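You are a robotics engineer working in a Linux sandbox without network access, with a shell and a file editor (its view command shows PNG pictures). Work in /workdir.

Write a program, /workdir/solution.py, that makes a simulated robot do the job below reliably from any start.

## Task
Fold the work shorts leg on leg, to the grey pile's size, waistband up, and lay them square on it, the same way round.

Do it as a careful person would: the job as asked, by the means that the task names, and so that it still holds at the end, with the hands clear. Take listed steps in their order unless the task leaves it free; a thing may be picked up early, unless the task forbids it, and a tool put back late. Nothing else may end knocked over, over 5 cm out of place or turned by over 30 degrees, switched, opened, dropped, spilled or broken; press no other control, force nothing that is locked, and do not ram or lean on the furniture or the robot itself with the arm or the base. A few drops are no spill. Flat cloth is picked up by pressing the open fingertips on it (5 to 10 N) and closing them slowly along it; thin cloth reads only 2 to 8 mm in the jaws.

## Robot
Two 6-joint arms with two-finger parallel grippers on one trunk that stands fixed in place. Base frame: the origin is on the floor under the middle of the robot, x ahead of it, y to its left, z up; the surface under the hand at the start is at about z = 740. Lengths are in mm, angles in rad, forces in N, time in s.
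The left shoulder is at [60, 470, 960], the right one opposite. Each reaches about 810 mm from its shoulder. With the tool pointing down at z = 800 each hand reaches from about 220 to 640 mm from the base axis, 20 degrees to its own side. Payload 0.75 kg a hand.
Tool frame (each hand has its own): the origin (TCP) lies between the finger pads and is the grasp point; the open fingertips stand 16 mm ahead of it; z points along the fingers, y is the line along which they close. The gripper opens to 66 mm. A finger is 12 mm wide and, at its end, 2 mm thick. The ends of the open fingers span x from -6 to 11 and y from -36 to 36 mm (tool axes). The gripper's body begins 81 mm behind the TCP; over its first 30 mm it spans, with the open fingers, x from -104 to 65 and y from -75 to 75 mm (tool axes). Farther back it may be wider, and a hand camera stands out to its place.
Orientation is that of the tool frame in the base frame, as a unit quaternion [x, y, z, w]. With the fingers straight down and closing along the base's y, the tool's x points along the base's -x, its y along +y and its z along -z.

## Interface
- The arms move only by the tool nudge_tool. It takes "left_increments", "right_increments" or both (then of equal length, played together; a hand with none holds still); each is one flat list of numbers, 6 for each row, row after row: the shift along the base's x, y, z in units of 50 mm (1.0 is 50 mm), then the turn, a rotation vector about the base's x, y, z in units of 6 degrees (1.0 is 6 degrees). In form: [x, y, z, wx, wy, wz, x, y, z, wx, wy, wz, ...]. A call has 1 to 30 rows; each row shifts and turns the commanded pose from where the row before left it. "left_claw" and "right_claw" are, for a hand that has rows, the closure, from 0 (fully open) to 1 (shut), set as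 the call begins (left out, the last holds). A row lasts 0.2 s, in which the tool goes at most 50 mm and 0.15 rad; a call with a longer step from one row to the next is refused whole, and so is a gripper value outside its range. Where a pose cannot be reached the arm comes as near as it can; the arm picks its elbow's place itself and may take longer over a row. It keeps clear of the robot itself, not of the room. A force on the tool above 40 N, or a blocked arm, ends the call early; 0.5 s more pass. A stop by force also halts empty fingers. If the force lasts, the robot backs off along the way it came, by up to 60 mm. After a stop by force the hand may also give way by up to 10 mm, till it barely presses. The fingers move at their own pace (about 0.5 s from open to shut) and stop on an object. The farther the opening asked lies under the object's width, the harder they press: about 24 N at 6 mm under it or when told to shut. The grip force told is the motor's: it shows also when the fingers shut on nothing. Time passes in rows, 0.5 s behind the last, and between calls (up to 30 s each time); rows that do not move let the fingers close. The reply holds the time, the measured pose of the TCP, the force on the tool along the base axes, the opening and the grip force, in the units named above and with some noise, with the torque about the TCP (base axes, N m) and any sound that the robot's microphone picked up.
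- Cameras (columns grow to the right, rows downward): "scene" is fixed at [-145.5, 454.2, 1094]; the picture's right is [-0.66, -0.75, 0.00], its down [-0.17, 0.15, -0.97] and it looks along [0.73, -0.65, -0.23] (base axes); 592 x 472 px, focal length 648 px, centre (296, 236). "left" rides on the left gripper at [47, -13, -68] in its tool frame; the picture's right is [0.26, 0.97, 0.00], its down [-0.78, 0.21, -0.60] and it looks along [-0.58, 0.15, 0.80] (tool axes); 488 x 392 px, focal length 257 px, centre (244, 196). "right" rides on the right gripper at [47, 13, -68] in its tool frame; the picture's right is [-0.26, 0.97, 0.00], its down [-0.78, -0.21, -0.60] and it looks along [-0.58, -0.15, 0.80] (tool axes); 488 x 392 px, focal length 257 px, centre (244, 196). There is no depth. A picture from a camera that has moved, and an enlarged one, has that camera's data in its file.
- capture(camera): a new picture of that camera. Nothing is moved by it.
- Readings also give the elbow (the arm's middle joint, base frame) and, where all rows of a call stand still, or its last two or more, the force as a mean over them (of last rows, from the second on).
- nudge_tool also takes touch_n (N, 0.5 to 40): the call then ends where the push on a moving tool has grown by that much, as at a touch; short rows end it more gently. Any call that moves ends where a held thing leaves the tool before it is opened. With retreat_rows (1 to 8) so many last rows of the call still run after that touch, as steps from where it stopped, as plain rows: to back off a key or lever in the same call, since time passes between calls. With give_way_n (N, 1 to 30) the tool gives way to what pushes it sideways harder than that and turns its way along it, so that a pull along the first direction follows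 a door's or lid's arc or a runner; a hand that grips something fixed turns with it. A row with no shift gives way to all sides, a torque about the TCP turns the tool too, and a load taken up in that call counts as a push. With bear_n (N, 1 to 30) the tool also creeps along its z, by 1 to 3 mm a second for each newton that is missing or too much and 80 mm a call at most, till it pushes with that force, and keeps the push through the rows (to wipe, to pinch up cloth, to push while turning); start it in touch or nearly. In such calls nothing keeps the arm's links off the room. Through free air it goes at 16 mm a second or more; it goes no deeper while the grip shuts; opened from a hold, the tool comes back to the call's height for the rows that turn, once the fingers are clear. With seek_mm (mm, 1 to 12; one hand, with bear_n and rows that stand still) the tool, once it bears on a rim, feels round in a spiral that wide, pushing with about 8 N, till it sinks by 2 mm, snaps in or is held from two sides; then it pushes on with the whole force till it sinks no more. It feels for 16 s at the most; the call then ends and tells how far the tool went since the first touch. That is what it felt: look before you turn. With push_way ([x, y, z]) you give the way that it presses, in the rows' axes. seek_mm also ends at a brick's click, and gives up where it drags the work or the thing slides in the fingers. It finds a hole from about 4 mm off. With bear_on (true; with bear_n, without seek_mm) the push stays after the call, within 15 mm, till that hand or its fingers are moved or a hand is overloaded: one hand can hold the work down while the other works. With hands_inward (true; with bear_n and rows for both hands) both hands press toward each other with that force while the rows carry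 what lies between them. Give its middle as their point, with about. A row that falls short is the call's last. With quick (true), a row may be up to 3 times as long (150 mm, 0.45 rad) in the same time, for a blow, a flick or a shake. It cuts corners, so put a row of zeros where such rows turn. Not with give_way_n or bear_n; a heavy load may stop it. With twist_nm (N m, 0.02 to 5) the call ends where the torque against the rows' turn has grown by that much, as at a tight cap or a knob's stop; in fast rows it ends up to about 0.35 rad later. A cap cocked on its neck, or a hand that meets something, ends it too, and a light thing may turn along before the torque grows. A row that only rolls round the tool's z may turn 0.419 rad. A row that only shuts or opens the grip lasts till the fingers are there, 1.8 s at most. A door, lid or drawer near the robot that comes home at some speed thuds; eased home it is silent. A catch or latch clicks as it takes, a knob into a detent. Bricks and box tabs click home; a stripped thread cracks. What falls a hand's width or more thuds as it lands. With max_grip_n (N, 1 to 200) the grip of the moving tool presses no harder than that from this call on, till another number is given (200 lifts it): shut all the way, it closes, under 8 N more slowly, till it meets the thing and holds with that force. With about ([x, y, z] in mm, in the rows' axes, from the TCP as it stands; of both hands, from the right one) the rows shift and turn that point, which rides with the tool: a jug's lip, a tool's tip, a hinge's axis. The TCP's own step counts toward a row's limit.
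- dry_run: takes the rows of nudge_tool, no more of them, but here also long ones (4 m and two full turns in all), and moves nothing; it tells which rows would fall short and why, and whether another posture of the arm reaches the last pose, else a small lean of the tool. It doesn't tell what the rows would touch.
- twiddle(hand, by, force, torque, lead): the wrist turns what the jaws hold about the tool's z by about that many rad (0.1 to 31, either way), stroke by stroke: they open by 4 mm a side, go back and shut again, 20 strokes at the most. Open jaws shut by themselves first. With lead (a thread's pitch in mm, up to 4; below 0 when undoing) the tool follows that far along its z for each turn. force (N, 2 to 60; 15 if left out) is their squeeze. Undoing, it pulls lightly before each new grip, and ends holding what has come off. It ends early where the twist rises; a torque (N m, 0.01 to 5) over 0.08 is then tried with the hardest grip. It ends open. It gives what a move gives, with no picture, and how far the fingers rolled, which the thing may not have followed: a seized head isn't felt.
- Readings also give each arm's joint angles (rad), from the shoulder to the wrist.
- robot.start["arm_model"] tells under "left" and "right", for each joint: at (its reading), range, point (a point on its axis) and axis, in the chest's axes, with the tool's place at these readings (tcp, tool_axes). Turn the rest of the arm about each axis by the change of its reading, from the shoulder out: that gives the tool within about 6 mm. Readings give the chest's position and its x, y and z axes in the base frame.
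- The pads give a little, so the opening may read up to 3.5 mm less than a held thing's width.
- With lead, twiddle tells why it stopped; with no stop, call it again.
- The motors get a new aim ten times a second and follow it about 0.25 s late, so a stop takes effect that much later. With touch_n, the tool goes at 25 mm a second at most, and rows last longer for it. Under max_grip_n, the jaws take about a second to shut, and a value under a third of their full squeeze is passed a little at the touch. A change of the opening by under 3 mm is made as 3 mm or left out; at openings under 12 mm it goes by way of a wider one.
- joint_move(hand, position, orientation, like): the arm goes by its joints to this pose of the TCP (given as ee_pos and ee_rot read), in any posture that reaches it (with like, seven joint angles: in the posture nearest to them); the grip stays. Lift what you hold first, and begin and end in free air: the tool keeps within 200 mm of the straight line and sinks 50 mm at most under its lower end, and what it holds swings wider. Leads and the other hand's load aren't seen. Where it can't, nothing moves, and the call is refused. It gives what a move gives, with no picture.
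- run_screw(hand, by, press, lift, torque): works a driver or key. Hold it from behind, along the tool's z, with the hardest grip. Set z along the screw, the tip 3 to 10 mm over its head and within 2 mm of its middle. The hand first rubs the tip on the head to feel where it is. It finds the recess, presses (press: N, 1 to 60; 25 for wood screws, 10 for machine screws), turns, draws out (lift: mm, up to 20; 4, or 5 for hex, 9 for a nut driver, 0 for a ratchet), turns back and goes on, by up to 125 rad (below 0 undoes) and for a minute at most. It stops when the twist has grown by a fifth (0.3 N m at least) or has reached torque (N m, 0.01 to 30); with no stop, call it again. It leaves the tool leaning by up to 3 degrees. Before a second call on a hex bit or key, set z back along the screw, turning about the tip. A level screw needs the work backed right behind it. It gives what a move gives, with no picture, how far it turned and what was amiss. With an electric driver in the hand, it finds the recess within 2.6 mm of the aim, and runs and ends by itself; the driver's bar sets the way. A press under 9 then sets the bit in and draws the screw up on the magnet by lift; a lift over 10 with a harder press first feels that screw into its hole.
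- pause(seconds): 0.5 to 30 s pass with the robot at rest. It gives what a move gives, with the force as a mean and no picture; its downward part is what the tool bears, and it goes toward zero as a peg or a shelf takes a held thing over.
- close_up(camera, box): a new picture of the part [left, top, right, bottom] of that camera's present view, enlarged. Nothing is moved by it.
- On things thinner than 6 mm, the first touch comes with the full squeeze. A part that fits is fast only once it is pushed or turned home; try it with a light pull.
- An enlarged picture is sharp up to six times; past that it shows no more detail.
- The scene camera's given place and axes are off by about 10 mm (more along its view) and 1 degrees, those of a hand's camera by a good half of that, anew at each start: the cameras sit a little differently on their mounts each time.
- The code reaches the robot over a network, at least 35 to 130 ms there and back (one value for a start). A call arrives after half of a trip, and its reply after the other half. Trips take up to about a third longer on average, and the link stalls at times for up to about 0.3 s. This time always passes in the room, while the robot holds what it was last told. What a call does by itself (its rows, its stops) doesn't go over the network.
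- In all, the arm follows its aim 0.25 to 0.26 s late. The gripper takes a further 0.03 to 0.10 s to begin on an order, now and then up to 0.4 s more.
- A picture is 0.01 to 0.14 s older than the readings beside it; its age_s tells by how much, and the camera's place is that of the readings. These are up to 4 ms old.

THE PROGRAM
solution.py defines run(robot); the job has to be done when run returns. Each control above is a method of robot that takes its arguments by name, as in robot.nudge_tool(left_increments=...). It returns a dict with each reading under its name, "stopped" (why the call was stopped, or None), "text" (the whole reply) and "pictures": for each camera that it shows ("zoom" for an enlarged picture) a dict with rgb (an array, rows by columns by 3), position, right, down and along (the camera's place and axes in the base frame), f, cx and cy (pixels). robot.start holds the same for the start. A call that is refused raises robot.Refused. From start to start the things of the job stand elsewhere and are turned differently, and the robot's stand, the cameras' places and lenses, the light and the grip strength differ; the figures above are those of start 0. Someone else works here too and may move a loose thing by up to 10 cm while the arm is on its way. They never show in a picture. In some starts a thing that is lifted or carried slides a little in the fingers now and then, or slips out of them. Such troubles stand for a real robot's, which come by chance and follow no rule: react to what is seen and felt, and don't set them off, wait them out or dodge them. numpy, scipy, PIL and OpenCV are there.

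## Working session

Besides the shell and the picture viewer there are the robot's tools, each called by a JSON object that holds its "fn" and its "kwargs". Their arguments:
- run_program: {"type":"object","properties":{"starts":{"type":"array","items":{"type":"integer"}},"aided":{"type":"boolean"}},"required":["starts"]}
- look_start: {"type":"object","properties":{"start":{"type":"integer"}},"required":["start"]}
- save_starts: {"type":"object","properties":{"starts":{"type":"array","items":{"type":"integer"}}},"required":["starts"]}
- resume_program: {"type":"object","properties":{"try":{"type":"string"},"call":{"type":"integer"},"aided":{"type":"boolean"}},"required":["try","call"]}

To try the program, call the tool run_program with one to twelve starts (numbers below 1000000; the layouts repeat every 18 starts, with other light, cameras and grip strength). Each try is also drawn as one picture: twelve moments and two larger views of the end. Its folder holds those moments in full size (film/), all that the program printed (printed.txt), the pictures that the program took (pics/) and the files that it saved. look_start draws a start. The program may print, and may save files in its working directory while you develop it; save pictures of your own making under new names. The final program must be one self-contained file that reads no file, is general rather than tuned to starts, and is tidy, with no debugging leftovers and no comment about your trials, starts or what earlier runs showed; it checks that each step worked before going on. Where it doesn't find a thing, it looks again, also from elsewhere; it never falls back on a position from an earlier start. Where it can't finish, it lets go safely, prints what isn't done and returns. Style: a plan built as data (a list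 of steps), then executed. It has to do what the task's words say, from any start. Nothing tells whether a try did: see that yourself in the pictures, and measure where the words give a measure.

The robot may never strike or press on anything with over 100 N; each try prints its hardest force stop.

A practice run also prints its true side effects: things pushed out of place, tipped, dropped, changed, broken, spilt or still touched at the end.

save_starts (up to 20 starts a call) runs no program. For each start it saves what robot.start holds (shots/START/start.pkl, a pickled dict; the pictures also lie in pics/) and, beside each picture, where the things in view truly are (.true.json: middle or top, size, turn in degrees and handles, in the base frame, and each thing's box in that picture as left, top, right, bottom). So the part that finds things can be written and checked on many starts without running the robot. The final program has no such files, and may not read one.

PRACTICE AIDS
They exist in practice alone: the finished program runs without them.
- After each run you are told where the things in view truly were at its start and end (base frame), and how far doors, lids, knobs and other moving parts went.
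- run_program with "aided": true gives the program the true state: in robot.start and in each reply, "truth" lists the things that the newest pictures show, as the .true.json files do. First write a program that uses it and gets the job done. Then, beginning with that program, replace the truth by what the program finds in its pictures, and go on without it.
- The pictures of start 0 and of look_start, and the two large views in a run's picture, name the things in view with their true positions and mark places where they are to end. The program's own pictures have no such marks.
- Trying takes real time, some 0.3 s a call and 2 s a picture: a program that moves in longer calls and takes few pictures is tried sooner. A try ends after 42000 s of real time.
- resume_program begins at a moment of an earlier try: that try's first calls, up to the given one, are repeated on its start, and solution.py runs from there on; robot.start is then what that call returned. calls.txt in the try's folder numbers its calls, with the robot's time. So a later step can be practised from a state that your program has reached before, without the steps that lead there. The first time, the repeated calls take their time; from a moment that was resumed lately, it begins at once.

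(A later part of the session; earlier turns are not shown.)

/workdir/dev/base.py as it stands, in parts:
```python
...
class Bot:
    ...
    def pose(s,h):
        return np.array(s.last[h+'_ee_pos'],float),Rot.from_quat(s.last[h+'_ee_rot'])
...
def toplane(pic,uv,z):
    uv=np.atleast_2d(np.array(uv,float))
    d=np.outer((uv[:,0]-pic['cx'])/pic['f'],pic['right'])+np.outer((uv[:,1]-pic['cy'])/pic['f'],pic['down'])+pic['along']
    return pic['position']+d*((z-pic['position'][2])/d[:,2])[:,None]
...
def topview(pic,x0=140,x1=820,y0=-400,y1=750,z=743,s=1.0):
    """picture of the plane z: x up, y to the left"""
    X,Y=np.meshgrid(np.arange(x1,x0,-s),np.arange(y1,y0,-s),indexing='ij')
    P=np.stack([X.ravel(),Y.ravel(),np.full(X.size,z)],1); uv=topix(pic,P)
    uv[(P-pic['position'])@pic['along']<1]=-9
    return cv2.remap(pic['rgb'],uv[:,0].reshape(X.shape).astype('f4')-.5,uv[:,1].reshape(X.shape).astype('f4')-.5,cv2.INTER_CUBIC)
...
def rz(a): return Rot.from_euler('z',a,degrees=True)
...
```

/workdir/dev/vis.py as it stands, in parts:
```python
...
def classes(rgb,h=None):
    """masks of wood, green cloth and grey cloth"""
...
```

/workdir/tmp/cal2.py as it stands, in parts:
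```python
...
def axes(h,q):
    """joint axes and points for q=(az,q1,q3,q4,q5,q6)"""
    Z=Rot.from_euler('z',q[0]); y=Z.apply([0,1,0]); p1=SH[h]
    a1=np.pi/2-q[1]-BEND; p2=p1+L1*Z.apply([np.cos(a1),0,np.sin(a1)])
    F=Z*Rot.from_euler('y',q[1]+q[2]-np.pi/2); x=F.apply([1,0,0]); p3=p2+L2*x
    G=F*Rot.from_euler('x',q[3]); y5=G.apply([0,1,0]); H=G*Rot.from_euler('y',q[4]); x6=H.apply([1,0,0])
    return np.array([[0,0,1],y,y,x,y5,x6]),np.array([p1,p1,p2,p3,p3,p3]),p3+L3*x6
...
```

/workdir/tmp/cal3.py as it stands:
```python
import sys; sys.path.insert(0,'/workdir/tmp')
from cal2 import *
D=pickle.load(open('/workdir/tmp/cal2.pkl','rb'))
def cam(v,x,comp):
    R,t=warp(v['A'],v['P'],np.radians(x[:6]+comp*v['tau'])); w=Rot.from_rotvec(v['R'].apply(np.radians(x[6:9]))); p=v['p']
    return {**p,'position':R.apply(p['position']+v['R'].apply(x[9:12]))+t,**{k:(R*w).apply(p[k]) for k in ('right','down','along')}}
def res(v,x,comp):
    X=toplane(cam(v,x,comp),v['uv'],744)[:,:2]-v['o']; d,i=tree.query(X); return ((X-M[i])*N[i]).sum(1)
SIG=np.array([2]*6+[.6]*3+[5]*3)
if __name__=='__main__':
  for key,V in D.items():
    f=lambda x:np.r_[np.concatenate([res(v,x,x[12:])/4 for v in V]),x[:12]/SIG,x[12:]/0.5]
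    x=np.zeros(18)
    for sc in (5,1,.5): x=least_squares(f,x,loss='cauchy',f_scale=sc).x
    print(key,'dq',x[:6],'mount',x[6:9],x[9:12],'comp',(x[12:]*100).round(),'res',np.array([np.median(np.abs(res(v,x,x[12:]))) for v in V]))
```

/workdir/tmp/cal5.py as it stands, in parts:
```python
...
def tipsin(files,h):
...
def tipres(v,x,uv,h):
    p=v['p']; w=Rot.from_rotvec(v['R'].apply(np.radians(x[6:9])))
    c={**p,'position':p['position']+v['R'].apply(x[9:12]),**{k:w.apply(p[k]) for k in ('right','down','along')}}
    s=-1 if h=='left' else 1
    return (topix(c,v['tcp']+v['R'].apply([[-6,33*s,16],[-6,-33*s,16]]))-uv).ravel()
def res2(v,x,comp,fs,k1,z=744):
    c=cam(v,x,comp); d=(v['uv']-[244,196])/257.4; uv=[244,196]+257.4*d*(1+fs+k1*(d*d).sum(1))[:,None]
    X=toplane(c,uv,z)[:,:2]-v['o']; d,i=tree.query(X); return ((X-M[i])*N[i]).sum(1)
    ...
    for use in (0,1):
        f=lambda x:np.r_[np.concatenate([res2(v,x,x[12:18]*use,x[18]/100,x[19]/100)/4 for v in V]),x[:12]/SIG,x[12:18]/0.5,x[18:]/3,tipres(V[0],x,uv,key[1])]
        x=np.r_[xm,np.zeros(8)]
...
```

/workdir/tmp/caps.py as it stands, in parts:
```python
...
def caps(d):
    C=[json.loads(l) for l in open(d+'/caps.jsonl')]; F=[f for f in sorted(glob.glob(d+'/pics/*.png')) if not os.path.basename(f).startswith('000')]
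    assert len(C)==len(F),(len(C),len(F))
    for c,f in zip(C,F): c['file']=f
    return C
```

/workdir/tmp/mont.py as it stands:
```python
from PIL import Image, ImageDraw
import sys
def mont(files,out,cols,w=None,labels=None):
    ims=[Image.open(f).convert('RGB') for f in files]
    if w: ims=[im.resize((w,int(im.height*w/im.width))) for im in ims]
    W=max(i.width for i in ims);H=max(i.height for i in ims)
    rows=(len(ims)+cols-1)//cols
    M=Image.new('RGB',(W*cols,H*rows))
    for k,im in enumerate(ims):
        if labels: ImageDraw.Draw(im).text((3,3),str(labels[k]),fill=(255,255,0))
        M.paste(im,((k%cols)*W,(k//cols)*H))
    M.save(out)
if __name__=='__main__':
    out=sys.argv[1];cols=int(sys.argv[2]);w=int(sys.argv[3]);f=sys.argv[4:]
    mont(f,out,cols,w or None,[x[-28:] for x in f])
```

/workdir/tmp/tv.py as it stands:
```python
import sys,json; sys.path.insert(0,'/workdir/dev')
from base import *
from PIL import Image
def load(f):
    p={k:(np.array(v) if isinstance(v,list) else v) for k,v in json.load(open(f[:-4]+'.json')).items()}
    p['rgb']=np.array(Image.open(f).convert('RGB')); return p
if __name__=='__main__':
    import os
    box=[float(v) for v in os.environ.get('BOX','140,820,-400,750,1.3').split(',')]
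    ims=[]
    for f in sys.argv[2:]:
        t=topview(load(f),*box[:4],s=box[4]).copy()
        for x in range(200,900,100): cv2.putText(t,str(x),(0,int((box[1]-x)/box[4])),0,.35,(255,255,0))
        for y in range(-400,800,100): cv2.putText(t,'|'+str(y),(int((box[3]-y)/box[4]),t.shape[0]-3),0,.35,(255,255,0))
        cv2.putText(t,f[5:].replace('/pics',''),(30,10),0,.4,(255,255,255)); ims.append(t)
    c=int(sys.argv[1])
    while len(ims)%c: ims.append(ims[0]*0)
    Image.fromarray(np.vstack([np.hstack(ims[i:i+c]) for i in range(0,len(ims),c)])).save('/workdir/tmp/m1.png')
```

```bash
cd /workdir; sed -i 's/\[\[-6,33\*s,16\],\[-6,-33\*s,16\]\]/[[5.5,33*s,16],[5.5,-33*s,16]]/; s/,tipres(V\[0\],x,uv,key\[1\])\]$/,tipres(V[0],x,uv,key[1])\/3]/' tmp/cal5.py; time python3 tmp/cal5.py | cut -c1-220
```

```text
(13, 'right') tips [324.2 107.2 151.7 150.2] mount from tips [ 0.1 -0.2 -0.1] [-5.8  1.  -7.6]
   dq [-1.6 -0.3 -0.4  3.9  1.9  0.9] mount [ 0.4 -0.3 -0.1] [-7.  -0.  -3.7] comp [-0.  0.  0.  0.  0.  0.] lens [1. 0.] res [0.9 1.1 0.6 0.9 1.  1.  1.  1.  2.  2.1 0.7 2.2] [ 7.4 -1.3 -0.7  0.7]
   dq [-1.6 -0.2 -0.9  3.8  2.   0.9] mount [ 0.4 -0.3 -0. ] [-6.8  0.  -3.9] comp [  0.   1.  13. -19. -33.  -0.] lens [1.1 0.1] res [0.9 1.1 0.6 0.9 0.9 1.  1.1 1.  2.3 2.  0.6 1.8] [ 7.2 -1.3 -0.2  0.7]
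(13, 'left') tips [148.4 103.  334.1 150.5] mount from tips [-0.  -0.2 -0.1] [-9.6  2.5 -1.5]
   dq [-1.8  0.2 -0.3  2.8 -2.5 -2.3] mount [-0.5  0.3 -0.2] [-10.    1.   -3.2] comp [ 0. -0.  0.  0.  0.  0.] lens [ 0.5 -1. ] res [2.4 1.6 1.3 0.9 1.7 1.9 1.7 2.5 1.  1.5 3.4] [ 3.2  0.5 -0.2 -0.6]
   dq [-1.8 -0.3 -2.5  2.5 -1.9 -2.4] mount [-0.2  0.   0. ] [-13.1   2.8   7. ] comp [  0.   2.  59.  97. -79.   0.] lens [ 2.4 -0.3] res [2.4 1.2 0.9 0.6 1.4 1.4 1.2 0.8 3.  1.1 1.6] [-10.3  -1.7  10.4   2.8]
(4, 'right') tips [351.7 135.7 170.  177.4] mount from tips [ 0.2  0.1 -0. ] [ 2.1 -4.8  1.4]
   dq [ 0.5 -0.2  0.1 -0.8 -0.4  0. ] mount [-0.3  0.   0.1] [ 3.6 -6.4  1.6] comp [ 0. -0.  0.  0.  0. -0.] lens [-0.6 -0.3] res [0.9 0.7 1.1 1.2 0.7 0.8 0.8 1.6 3.5 1.7 1.6 1. ] [3.2 3.2 4.  3.7]
   dq [ 0.5  0.  -0.  -0.8 -0.5  0.1] mount [-0.2  0.1  0.1] [ 3.3 -6.5  1.1] comp [ -0.  -1.   1. -25.  12.  -0.] lens [-0.4 -0.3] res [0.9 0.9 1.  0.9 0.7 1.1 0.8 1.8 3.5 1.4 1.5 1. ] [3.2 1.8 4.4 2.4]
(4, 'left') tips [164.4 121.  361.1 168.5] mount from tips [ 0.1 -0.1  0.2] [-8.9 -4.1  7.6]
   dq [-0.3 -0.1  0.3 -0.1 -1.   4.1] mount [ 0.5 -0.1  0. ] [-3.6 -2.6  7.2] comp [0. 0. 0. 0. 0. 0.] lens [ 0.1 -0.4] res [0.9 1.1 1.4 0.7 1.1 1.1 1.2 1.3 0.7 0.8 0.7 2.1] [ -4.5  14.1 -11.4  12.3]
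   dq [-0.3 -1.5  0.7 -0.2 -0.8  4.1] mount [ 0.4 -0.   0. ] [-4.3 -2.8 11.4] comp [-0. 10. -7. 91. 80. -0.] lens [-0.1 -0.5] res [0.9 2.1 0.9 0.8 0.8 1.  0.9 1.2 0.6 0.8 0.7 2.2] [-7.6 18.5 -6.  18.1]
(11, 'right') tips [336.6 139.9 166.  179.4] mount from tips [ 0.1  0.1 -0. ] [ 4.9 -1.7 -2.9]
   dq [-1.4 -0.3 -0.1  3.6  0.8  0.7] mount [-0.2  0.2 -0. ] [ 3.2 -3.7  0.2] comp [ 0. -0. -0. -0.  0. -0.] lens [1.  0.3] res [0.9 1.1 1.  1.3 0.9 1.4 1.6 1.  1.9 1.2 0.9 1.4] [ 7.1 -1.7 -0.3  0.7]
   dq [-1.4 -0.4 -0.5  3.5  0.7  0.7] mount [-0.2  0.2 -0. ] [ 3.3 -3.8 -0.3] comp [ -0.   2.  14.  -9. -19.  -0.] lens [0.9 0.3] res [0.9 0.9 0.8 1.2 0.9 1.2 1.8 0.9 1.8 1.2 0.8 1.4] [ 7.  -1.9  0.4  0.3]
(11, 'left') tips [143.8 120.2 323.  163.4] mount from tips [-0.2 -0.1  0.1] [-3.   5.1 -1.4]
   dq [-0.4  0.6 -0.5  0.1 -1.4  4. ] mount [0.2 0.2 0. ] [-0.   4.7 -6.6] comp [ 0. -0.  0.  0.  0.  0.] lens [-0.6 -0.2] res [0.6 1.2 1.1 0.7 1.5 1.9 1.1 1.6 1.  1.7 1.1] [ 7.2  4.3 -4.2  2.3]
   dq [-0.4 -0.2 -2.1  0.1 -1.4  3.9] mount [0.4 0.4 0.1] [-4.1  6.3 -1. ] comp [  0.   5.  54.  25. -26.   0.] lens [ 0.6 -0.1] res [0.8 1.3 0.9 0.7 1.3 1.8 1.3 1.8 1.6 1.2 0.9] [-1.2 -0.8  0.5  0.6]
(6, 'right') tips [331.2 100.2 145.7 150.2] mount from tips [-0.2 -0.2  0.5] [-9.9 -1.  -2.4]
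   dq [ 0.1  0.2 -0.6  2.2 -1.4  0.2] mount [-0.3  0.5 -0. ] [-13.9  -2.3  -1.7] comp [-0.  0. -0.  0.  0.  0.] lens [ 1.9 -0.4] res [1.1 1.4 1.4 1.2 0.8 1.8 1.4 1.9 3.6 1.5 1.5 2.5] [ 3.1 -7.8 -3.5 -7.6]
   dq [ 0.1 -0.8 -0.1  2.3 -1.5  0. ] mount [-0.4  0.4  0. ] [-11.5  -2.3  -1. ] comp [-0.  3.  3. 60.  4. -0.] lens [ 0.9 -0.2] res [0.9 1.5 1.4 0.6 0.7 1.  1.2 1.6 5.8 1.4 1.3 2.5] [ 3.4 -0.2 -1.6 -0.8]
(6, 'left') tips [152.8 104.5 332.5 149.4] mount from tips [-0.1 -0.2  0.1] [-7.8  3.3 -4.1]
   dq [ 1.  -0.4  0.6 -2.   0.5 -4.1] mount [-0.2 -0.1  0. ] [-8.2  6.9 -0.7] comp [-0. -0.  0. -0.  0.  0.] lens [1.4 0.1] res [2.5 4.9 1.1 2.5 0.8 1.7 2.5 2.1 1.9 0.8 0.9] [-14.9  -0.3  -6.6   1.7]
   dq [ 1.3 -2.2 -0.9 -2.3  0.7 -3.8] mount [-0.3 -0.1  0. ] [-4.5  6.4 -7.5] comp [ -0.  21.  46. -59.  -5.  -0.] lens [-1.3 -0.9] res [2.9 3.3 1.3 1.  1.4 1.1 1.5 1.3 1.  1.1 1.8] [ -7.8   4.5 -14.5   2.2]
real	0m28.114s
user	0m53.573s
sys	0m0.102s
```

```bash
cd /workdir
cat > tmp/pile1.py <<'EOF'
import sys; sys.path.insert(0,'/workdir/tmp')
from cal5 import *
from PIL import Image
ims=[]
for k in (13,4,11,6):
    V=D[k,'left']; uv=tipsin([v['file'] for v in V],'left')
    f=lambda x:np.r_[np.concatenate([res2(v,x,0,x[12]/100,0)/4 for v in V]),x[:12]/SIG,x[12:]/1.5,tipres(V[0],x,uv,'left')/3]
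    x=np.zeros(13)
    for sc in (5,1,.5): x=least_squares(f,x,loss='soft_l1' if sc>1 else 'cauchy',f_scale=sc).x
    C=caps(f'/workdir/runs/024_start{k}'); Ls=[c for c in C if c['cam']=='left']
    idx=[i for i,c in enumerate(Ls) if load(c['file'])['position'][2]>1100 and i>=12]
    for c in [Ls[i] for i in idx[:2]]:
        p=load(c['file']); q=qof('left',c); A,P,tcp=axes('left',q); v=dict(p=p,A=A,P=P,tau=0,R=Rot.from_quat(c['left_ee_rot'])); pc=cam(v,x,0); pc['f']/=1+x[12]/100
        T=sorted([t for t in c['truth'] if t['name']=='folded shorts'],key=lambda t:-t['centre'][2]); print(k,[(t['centre'],t['yaw']) for t in T])
        cx,cy=T[0]['centre'][:2]; im=topview(pc,cx-210,cx+210,cy-220,cy+220,z=770).copy()
        for t,col in zip(T,((255,0,0),(255,255,0))):
            Q=np.array(t['centre'])+rz(t['yaw']+90).apply([[139,158.5,0],[139,-158.5,0],[-139,-158.5,0],[-139,158.5,0]])
            cv2.polylines(im,[np.c_[cy+220-Q[:,1],cx+210-Q[:,0]].round().astype(int)],True,col,1)
        ims.append(im[:420,:440])
Image.fromarray(np.vstack([np.hstack(ims[:4]),np.hstack(ims[4:8])])).save('tmp/m1.png')
EOF
python3 tmp/pile1.py
```

```text
13 [([336.0, 491.0, 764.0], -88.0), ([329.0, 496.0, 748.0], -91.0)]
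13 [([337.0, 207.0, 764.0], -94.0), ([332.0, 208.0, 748.0], -94.0)]
4 [([501.0, 531.0, 764.0], -90.0), ([495.0, 536.0, 748.0], -92.0)]
4 [([433.0, 204.0, 764.0], -106.0), ([428.0, 209.0, 748.0], -108.0)]
11 [([357.0, 505.0, 764.0], -90.0), ([351.0, 511.0, 748.0], -92.0)]
11 [([373.0, 210.0, 764.0], -95.0), ([368.0, 212.0, 748.0], -96.0)]
6 [([335.0, 610.0, 764.0], -88.0), ([329.0, 616.0, 748.0], -91.0)]
6 [([427.0, 195.0, 764.0], -84.0), ([421.0, 198.0, 748.0], -86.0)]
```

View /workdir/tmp/m1.png

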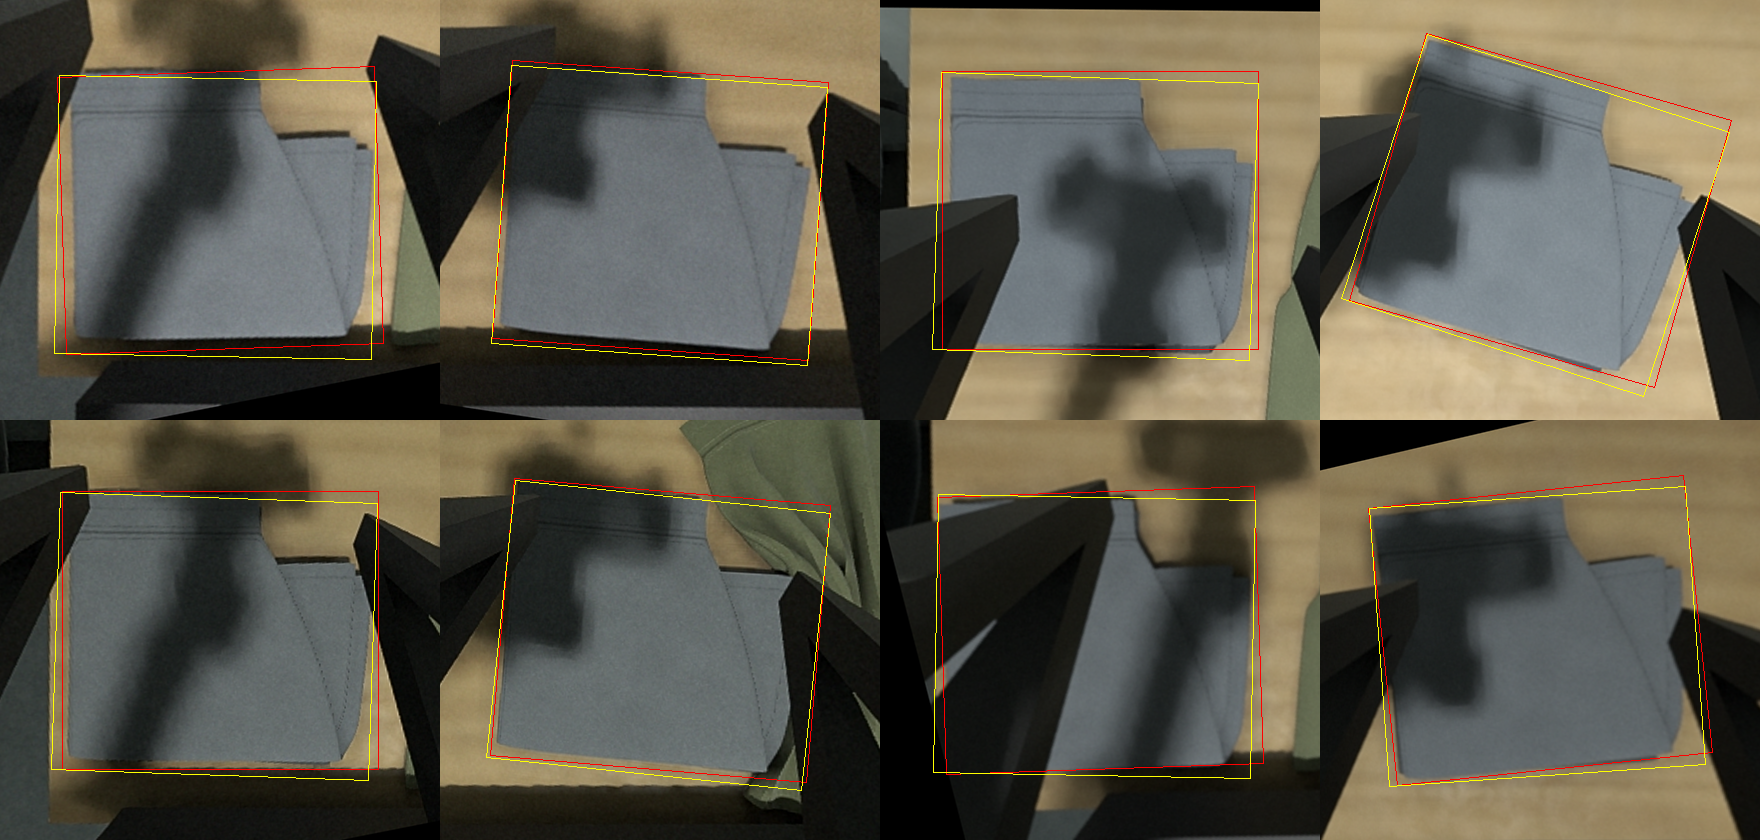

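```bash
cd /workdir; cat > tmp/pile2.py <<'EOF'
import sys; sys.path.insert(0,'/workdir/tmp')
from cal5 import *
from PIL import Image
im=np.zeros((800,800,3),'u1'); cols=[(255,80,80),(80,255,80),(90,140,255),(255,255,80)]; out=[]
for k,col in zip((13,4,11,6),cols):
    V=D[k,'left']; uv=tipsin([v['file'] for v in V],'left')
    f=lambda x:np.r_[np.concatenate([res2(v,x,0,x[12]/100,0)/4 for v in V]),x[:12]/SIG,x[12:]/1.5,tipres(V[0],x,uv,'left')/3]
    x=np.zeros(13)
    for sc in (5,1,.5): x=least_squares(f,x,loss='soft_l1' if sc>1 else 'cauchy',f_scale=sc).x
    C=caps(f'/workdir/runs/024_start{k}'); Ls=[c for c in C if c['cam']=='left']
    for c in Ls:
        p=load(c['file'])
        if p['position'][2]<1040: continue
        q=qof('left',c); A,P,tcp=axes('left',q); v=dict(p=p,A=A,P=P,tau=0,R=Rot.from_quat(c['left_ee_rot'])); pc=cam(v,x,0); pc['f']/=1+x[12]/100
        T=sorted([t for t in c['truth'] if t['name']=='folded shorts'],key=lambda t:-t['centre'][2])
        if not T: continue
        w,g,y=classes(p['rgb'],'left'); e,n=rim(y,w)
        if len(e)<100: continue
        X=rz(-T[0]['yaw']-90).apply(toplane(pc,e,762)-T[0]['centre']); out.append(X)
        for a in X:
            u,vv=int(400-2*a[1]),int(400-2*a[0])
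            if 0<=u<800 and 0<=vv<800: im[vv,u]=col
for t in range(-200,201,50):
    cv2.putText(im,str(t),(400-2*t,795),0,.4,(255,255,255)); cv2.putText(im,str(t),(0,400-2*t),0,.4,(255,255,255)); im[::4,min(799,400-2*t)]=90; im[min(799,400-2*t),::4]=90
Image.fromarray(im).save('tmp/m1.png')
EOF
python3 tmp/pile2.py
```

```text
(no output)
```

View /workdir/tmp/m1.png

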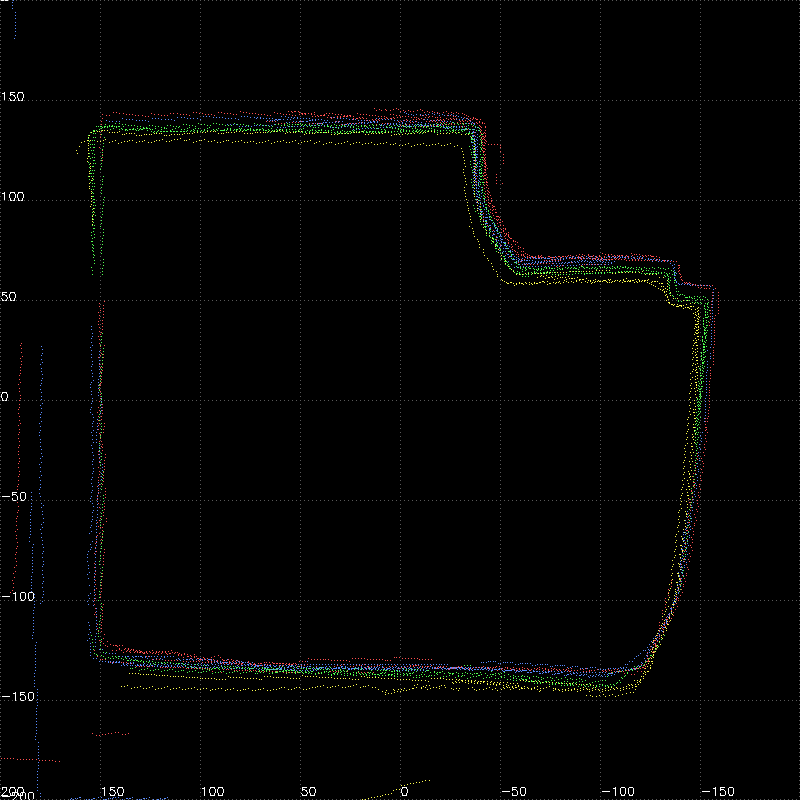

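```bash
cd /workdir; for k in 0 1 3 4 6 7 11 12 13 14 15; do n=$(grep -n "^axis" -B3 runs/023_start$k/log.txt | grep -o "#[0-9]* jm" | tail -1 | tr -dc 0-9); echo runs/023_start$k/pics/$(printf %03d $((n+1)))_right.png; done > tmp/fs.txt; cat tmp/fs.txt | xargs ls; BOX=140,720,-380,330,1.5 python3 tmp/tv.py 4 $(cat tmp/fs.txt)
```

```text
ls: cannot access 'runs/023_start0/pics/059_right.png': No such file or directory
ls: cannot access 'runs/023_start1/pics/059_right.png': No such file or directory
ls: cannot access 'runs/023_start3/pics/057_right.png': No such file or directory
ls: cannot access 'runs/023_start4/pics/057_right.png': No such file or directory
ls: cannot access 'runs/023_start6/pics/057_right.png': No such file or directory
ls: cannot access 'runs/023_start7/pics/059_right.png': No such file or directory
ls: cannot access 'runs/023_start11/pics/059_right.png': No such file or directory
ls: cannot access 'runs/023_start12/pics/059_right.png': No such file or directory
ls: cannot access 'runs/023_start13/pics/058_right.png': No such file or directory
ls: cannot access 'runs/023_start14/pics/059_right.png': No such file or directory
ls: cannot access 'runs/023_start15/pics/059_right.png': No such file or directory
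Traceback (most recent call last):
  File "/workdir/tmp/tv.py", line 12, in <module>
    t=topview(load(f),*box[:4],s=box[4]).copy()
              ~~~~^^^
  File "/workdir/tmp/tv.py", line 5, in load
    p={k:(np.array(v) if isinstance(v,list) else v) for k,v in json.load(open(f[:-4]+'.json')).items()}
                                                                         ~~~~^^^^^^^^^^^^^^^^
FileNotFoundError: [Errno 2] No such file or directory: 'runs/023_start0/pics/059_right.json'
```

View /workdir/tmp/m1.png

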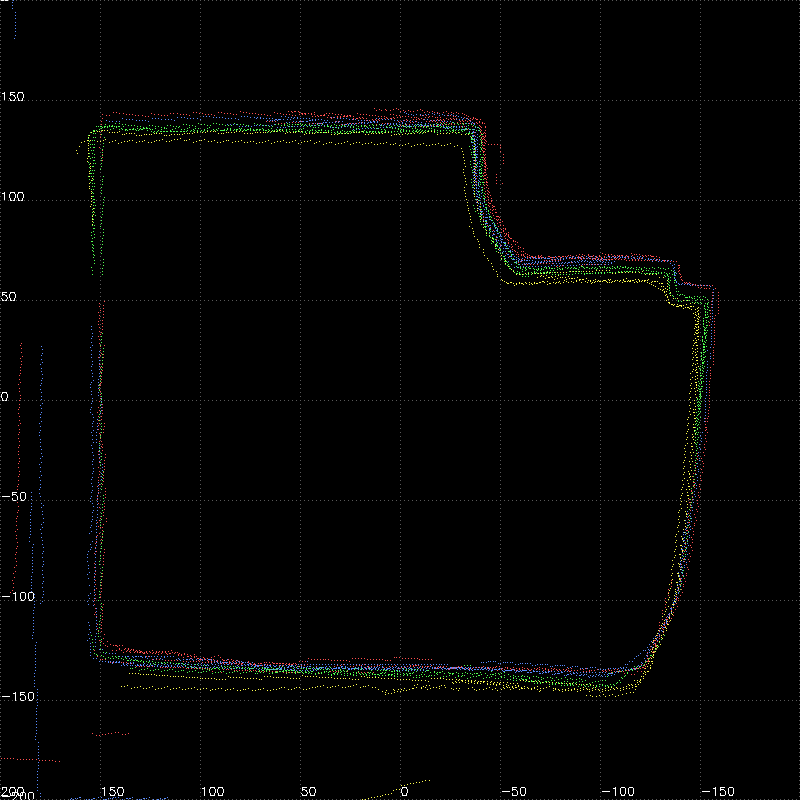

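```bash
cd /workdir; python3 - <<'EOF' > tmp/fs.txt
import glob,json,numpy as np
for k in (0,1,3,4,6,7,11,12,13,14,15):
    for f in sorted(glob.glob(f'runs/023_start{k}/pics/*_right.json'))[2:]:
        if np.linalg.norm(np.array(json.load(open(f))['position'])-[450,-90,1140])<30: print(f[:-5]+'.png'); break
EOF
BOX=140,720,-380,330,1.5 python3 tmp/tv.py 4 $(cat tmp/fs.txt)
```

```text
(no output)
```

View /workdir/tmp/m1.png

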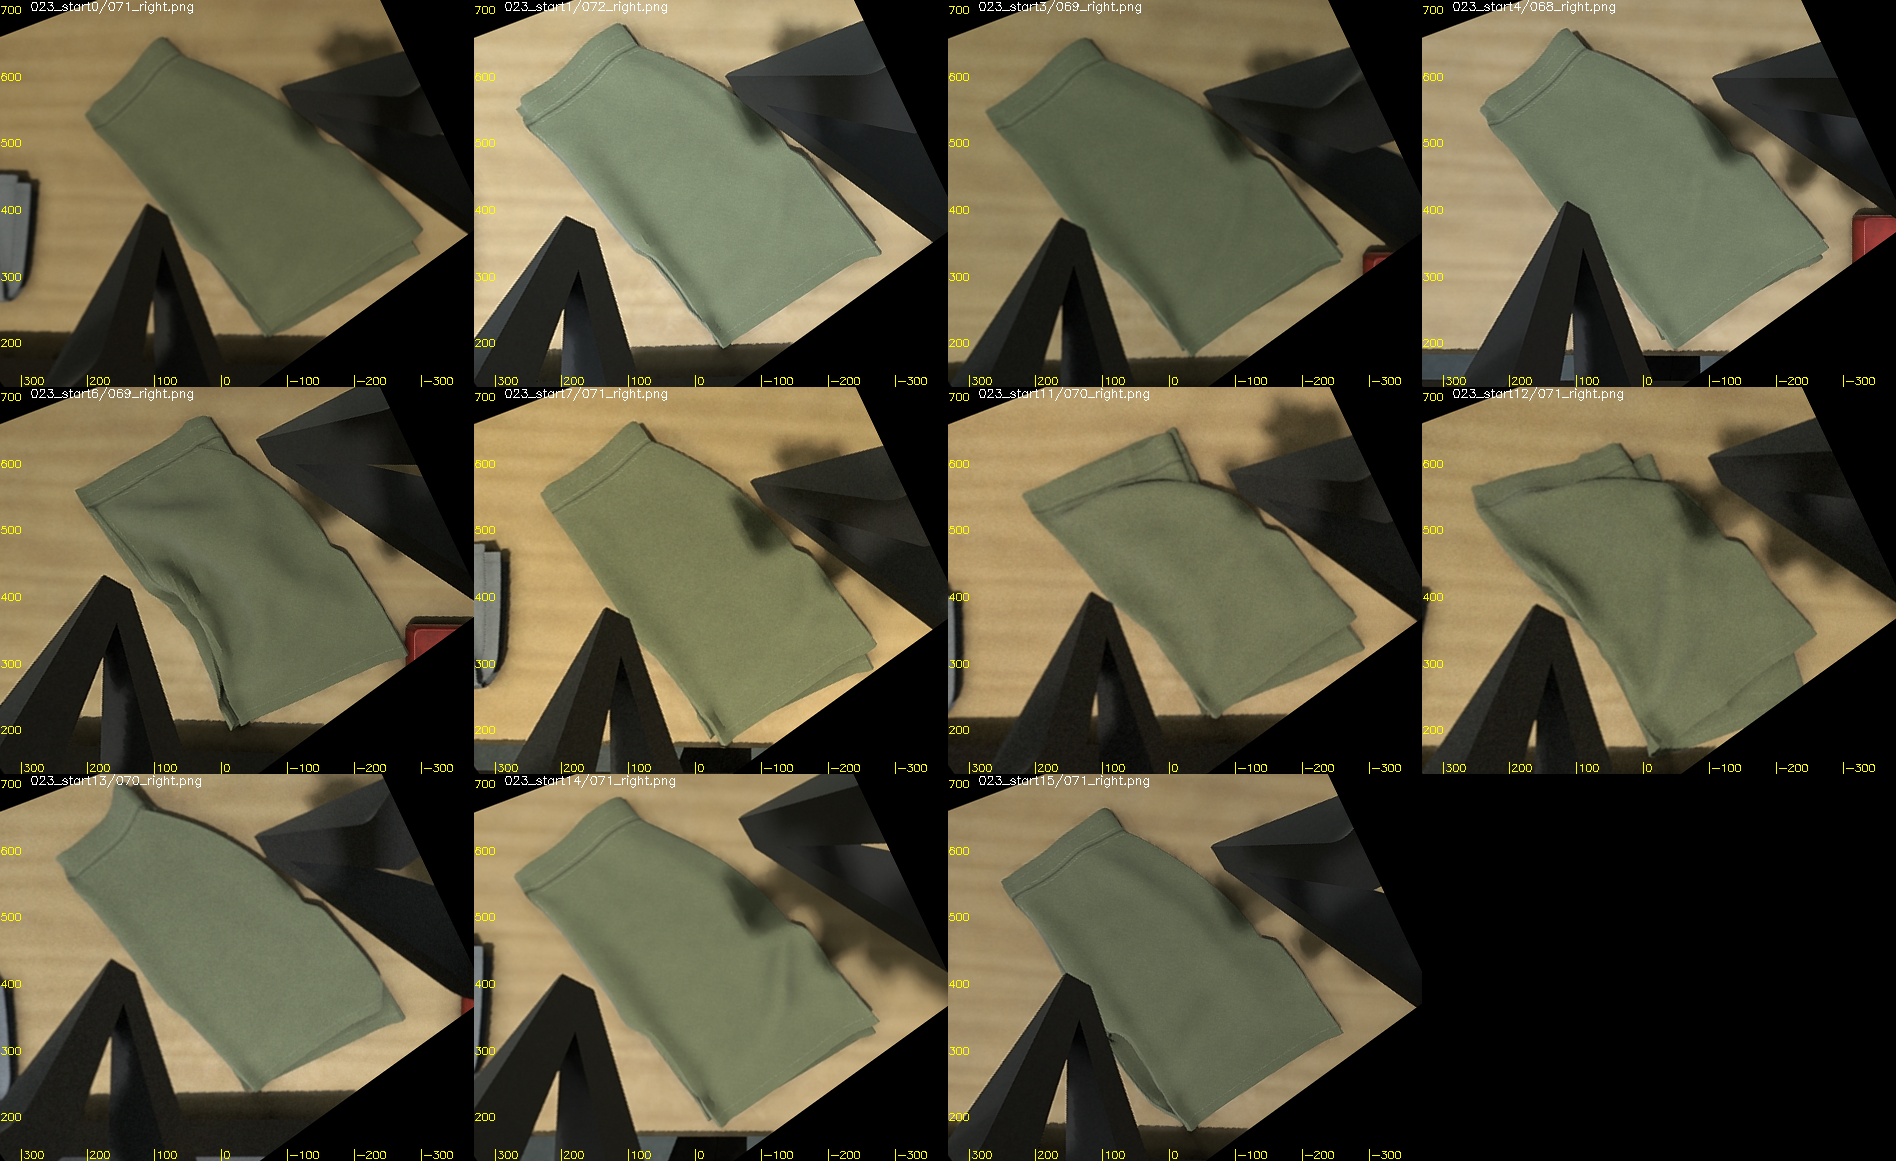

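```bash
cd /workdir; for k in 0 3 4 6 7 12 13 14; do n=$(grep -A1 "^skew" runs/023_start$k/log.txt | grep -o "#[0-9]* jm" | tr -dc 0-9); ls runs/023_start$k/pics/*_left.png | awk -F/ -v n=$n '{split($4,a,"_"); if (a[1]+0>n) {print; exit}}'; done > tmp/fs.txt; python3 tmp/mont.py tmp/m1.png 4 0 $(cat tmp/fs.txt); grep -h -B2 "^skew" runs/023_start{0,3,4,6,7,12,13,14}/log.txt | grep -E "truth|skew" | cut -c1-170
```

```text
   truth [[123, 16, 736], [137, 45, 746], [535, 190, 746], [513, -192, 749]] neck=[567.0, -6.0, 742.0] top=986.0 open=0.59
skew 0 g [545.1  -4.2   0. ]
   truth [[109, -71, 750], [106, 120, 744], [564, 236, 746], [577, -152, 750]] neck=[606.0, 41.0, 743.0] top=928.0 open=0.71
skew 0 g [584.   39.9   0. ]
   truth [[135, -12, 701], [134, 85, 704], [568, 233, 746], [562, -156, 750]] neck=[597.0, 37.0, 743.0] top=950.0 open=0.64
skew 0 g [575.  36.   0.]
   truth [[111, -30, 739], [113, 92, 741], [528, 283, 746], [575, -99, 750]] neck=[591.0, 94.0, 742.0] top=955.0 open=0.67
skew 0 g [569.2  91.2   0. ]
   truth [[184, 98, 756], [172, 30, 761], [559, 140, 745], [425, -227, 750]] neck=[507.0, -51.0, 742.0] top=1015.0 open=0.42
skew 0 g [485.6 -45.7   0. ]
   truth [[185, 31, 748], [165, 24, 760], [543, 142, 746], [402, -212, 750]] neck=[517.0, -54.0, 743.0] top=1021.0 open=0.42
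skew 0 g [495.7 -48.4   0. ]
   truth [[164, 29, 746], [144, 38, 742], [544, 185, 745], [490, -191, 749]] neck=[568.0, -13.0, 742.0] top=996.0 open=0.55
skew 0 g [546.1 -10.9   0. ]
   truth [[188, 102, 771], [177, 4, 775], [534, 146, 746], [407, -211, 750]] neck=[510.0, -50.0, 742.0] top=1029.0 open=0.4
skew 0 g [488.7 -44.4   0. ]
```

View /workdir/tmp/m1.png

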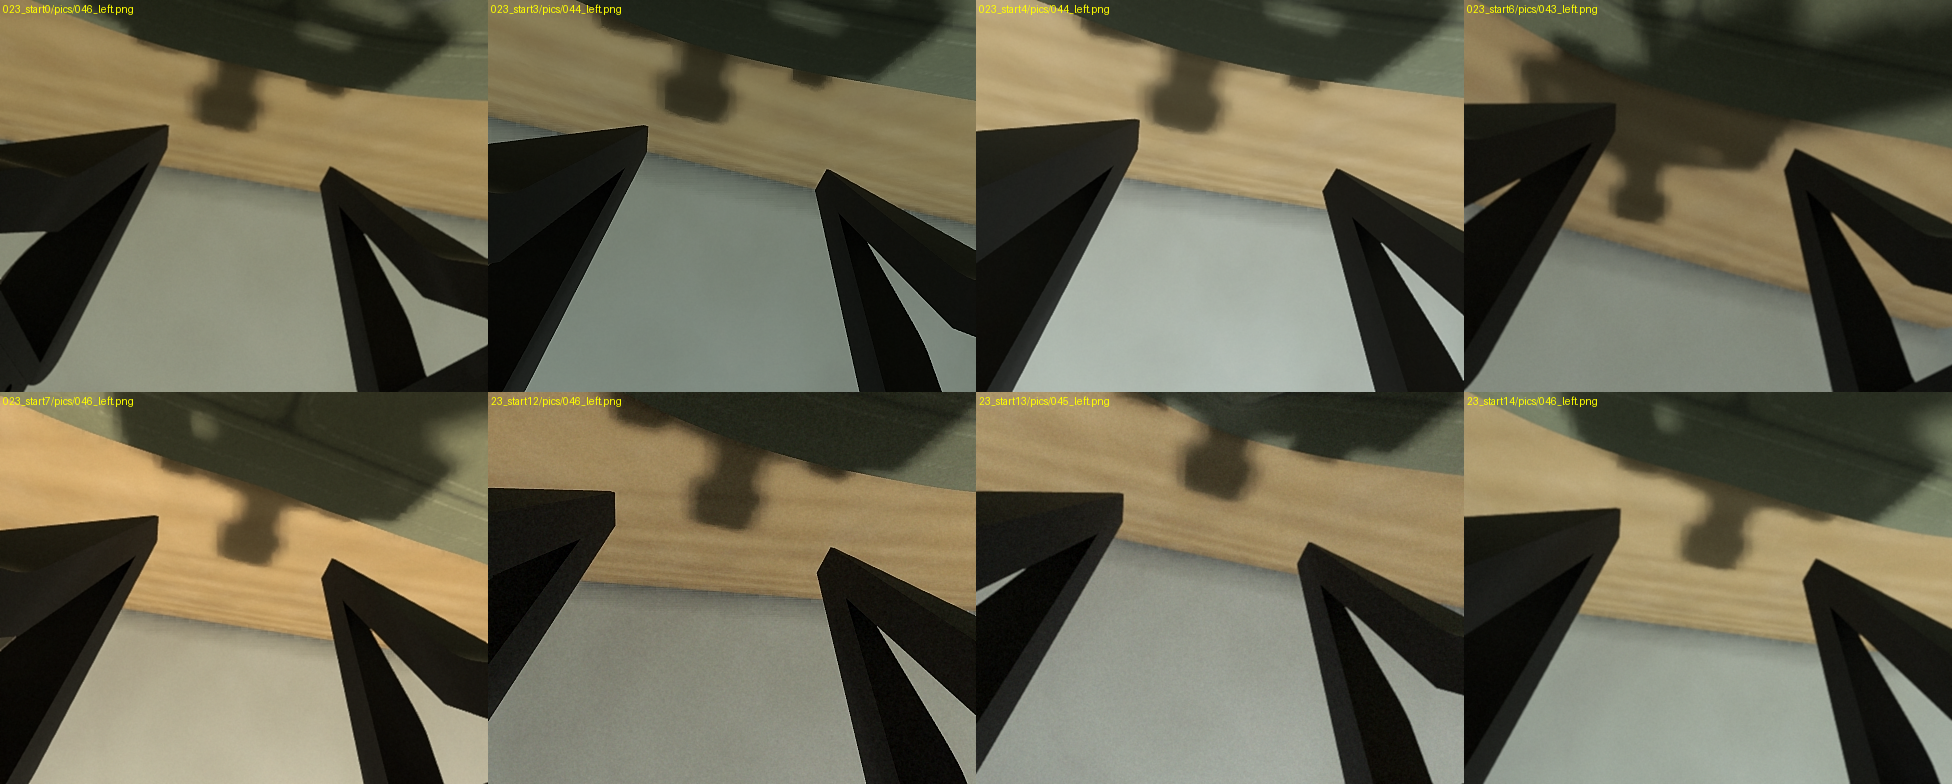

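```bash
cd /workdir; python3 - <<'EOF' > tmp/fs.txt
import glob,json,numpy as np
for k in (0,1,3,4,7,13,14,15):
    for f in sorted(glob.glob(f'runs/023_start{k}/pics/*_left.json'))[2:]:
        if np.linalg.norm(np.array(json.load(open(f))['position'])-[400,260,1110])<30: print(f[:-5]+'.png'); break
EOF
python3 tmp/mont.py tmp/m1.png 4 0 $(cat tmp/fs.txt); grep -h -A3 " tow " runs/023_start{0,1,3,4,7,13,14,15}/log.txt | grep -E "tow|truth" | cut -c1-150;  grep -h -A1 -B2 "^axis" runs/023_start{0,1,3,4,7,13,14,15}/log.txt | grep -E "axis|truth" | cut -c1-150
```

```text
#77 tow t=112.2 right p=[ 551.9 -190.6  765.7] dp=[ -8.8  -1.6 -16.2] dr=[-0.7  0.8  0.4] F=[-6.  -1.2  1.5] w=7.9 g=15.6 
   truth [[447, -329, 742], [399, -313, 743], [596, 43, 742], [691, 27, 747]] neck=[548.0, 146.0, 747.0] top=792.0 open=0.42
#77 tow t=116.1 right p=[ 521.1 -185.7  763.9] dp=[-19.3  12.3 -18. ] dr=[ 1.  -0.2  1.7] F=[-7.1  2.8 13.4] w=6.9 g=17.9 
   truth [[389, -318, 772], [385, -312, 742], [623, 38, 743], [697, -11, 751]] neck=[592.0, 141.0, 747.0] top=806.0 open=0.43
#75 tow t=114.1 right p=[ 536.6 -176.6  771.9] dp=[-12.    7.6 -10. ] dr=[-0.   0.4  0.9] F=[-8.4  0.3  6.9] w=6.8 g=13.8 
   truth [[405, -314, 770], [381, -313, 742], [580, 52, 742], [683, 23, 749]] neck=[556.0, 156.0, 747.0] top=804.0 open=0.41
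#75 tow t=109.8 right p=[ 533.2 -159.6  767. ] dp=[-20.4  19.8 -14.9] dr=[ 1.7 -0.8  2.3] F=[-7.   2.8 17.2] w=8.1 g=27.1 
   truth [[418, -304, 742], [373, -269, 743], [620, 57, 743], [694, 24, 748]] neck=[579.0, 165.0, 753.0] top=798.0 open=0.41
#77 tow t=116.5 right p=[ 529.8 -176.8  766.9] dp=[-17.9  14.9 -15. ] dr=[ 1.3 -0.1  2.1] F=[-6.3  2.8 15.4] w=7.1 g=26.1 
   truth [[425, -319, 754], [387, -317, 742], [625, 31, 742], [701, -6, 748]] neck=[598.0, 148.0, 747.0] top=791.0 open=0.43
#76 tow t=115.7 right p=[ 525.2 -161.6  756.8] dp=[-16.8   2.5 -25.1] dr=[0.1 0.5 0.8] F=[-6.6 -0.5  6.4] w=7.0 g=15.8 
   truth [[402, -277, 752], [356, -315, 742], [587, 44, 742], [665, 40, 778]] neck=[565.0, 143.0, 742.0] top=803.0 open=0.4
#77 tow t=116.3 right p=[ 545.4 -182.   768.5] dp=[ -9.6   4.4 -13.4] dr=[-0.   0.5  1.1] F=[-6.7 -0.3  5.9] w=6.7 g=27.2 
   truth [[430, -330, 749], [388, -305, 741], [620, 55, 742], [705, -2, 746]] neck=[592.0, 149.0, 755.0] top=798.0 open=0.44
#77 tow t=111.3 right p=[ 533.  -181.8  766.5] dp=[-13.2   9.  -15.4] dr=[0.4 0.2 1.2] F=[-4.9  0.5 10.2] w=4.2 g=32.6 
   truth [[418, -325, 751], [424, -195, 741], [561, 140, 742], [710, -15, 749]] neck=[617.0, 141.0, 773.0] top=778.0 open=0.54
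   truth [[369, -276, 747], [331, -269, 743], [592, 129, 742], [675, 110, 747]] neck=[553.0, 245.0, 743.0] top=770.0 open=0.51
axis 37.59451503222799 G [489.5 -95.    0. ] 570.2117770868444
   truth [[343, -269, 772], [345, -265, 742], [613, 130, 742], [675, 89, 751]] neck=[562.0, 236.0, 746.0] top=773.0 open=0.49
axis 33.15795045215756 G [475.9 -99.2   0. ] 557.1538491125714
   truth [[354, -263, 772], [342, -269, 742], [580, 135, 742], [672, 108, 749]] neck=[556.0, 246.0, 742.0] top=772.0 open=0.48
axis 35.398705354995535 G [480.3 -88.    0. ] 567.8925509597389
   truth [[361, -262, 765], [342, -260, 742], [611, 134, 742], [672, 116, 764]] neck=[552.0, 251.0, 746.0] top=769.0 open=0.48
axis 36.554115186630376 G [483.9 -84.2   0. ] 573.1779760483398
   truth [[354, -262, 759], [316, -261, 742], [610, 113, 742], [675, 93, 760]] neck=[567.0, 236.0, 741.0] top=773.0 open=0.49
axis 33.879314117317215 G [481.9 -93.7   0. ] 565.3062424376474
   truth [[354, -231, 748], [320, -276, 742], [596, 113, 741], [660, 115, 783]] neck=[586.0, 222.0, 742.0] top=783.0 open=0.48
axis 34.510678430267305 G [475.2 -66.8   0. ] 578.7026133674453
   truth [[364, -260, 770], [343, -263, 742], [606, 141, 742], [675, 100, 747]] neck=[563.0, 249.0, 749.0] top=771.0 open=0.48
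axis 35.176629802302074 G [487.2 -89.8   0. ] 571.8767549547202
   truth [[351, -265, 756], [420, -187, 741], [561, 141, 742], [674, 98, 749]] neck=[556.0, 250.0, 749.0] top=771.0 open=0.5
axis 34.33708323675463 G [479.7 -93.3   0. ] 563.9300976382015
```

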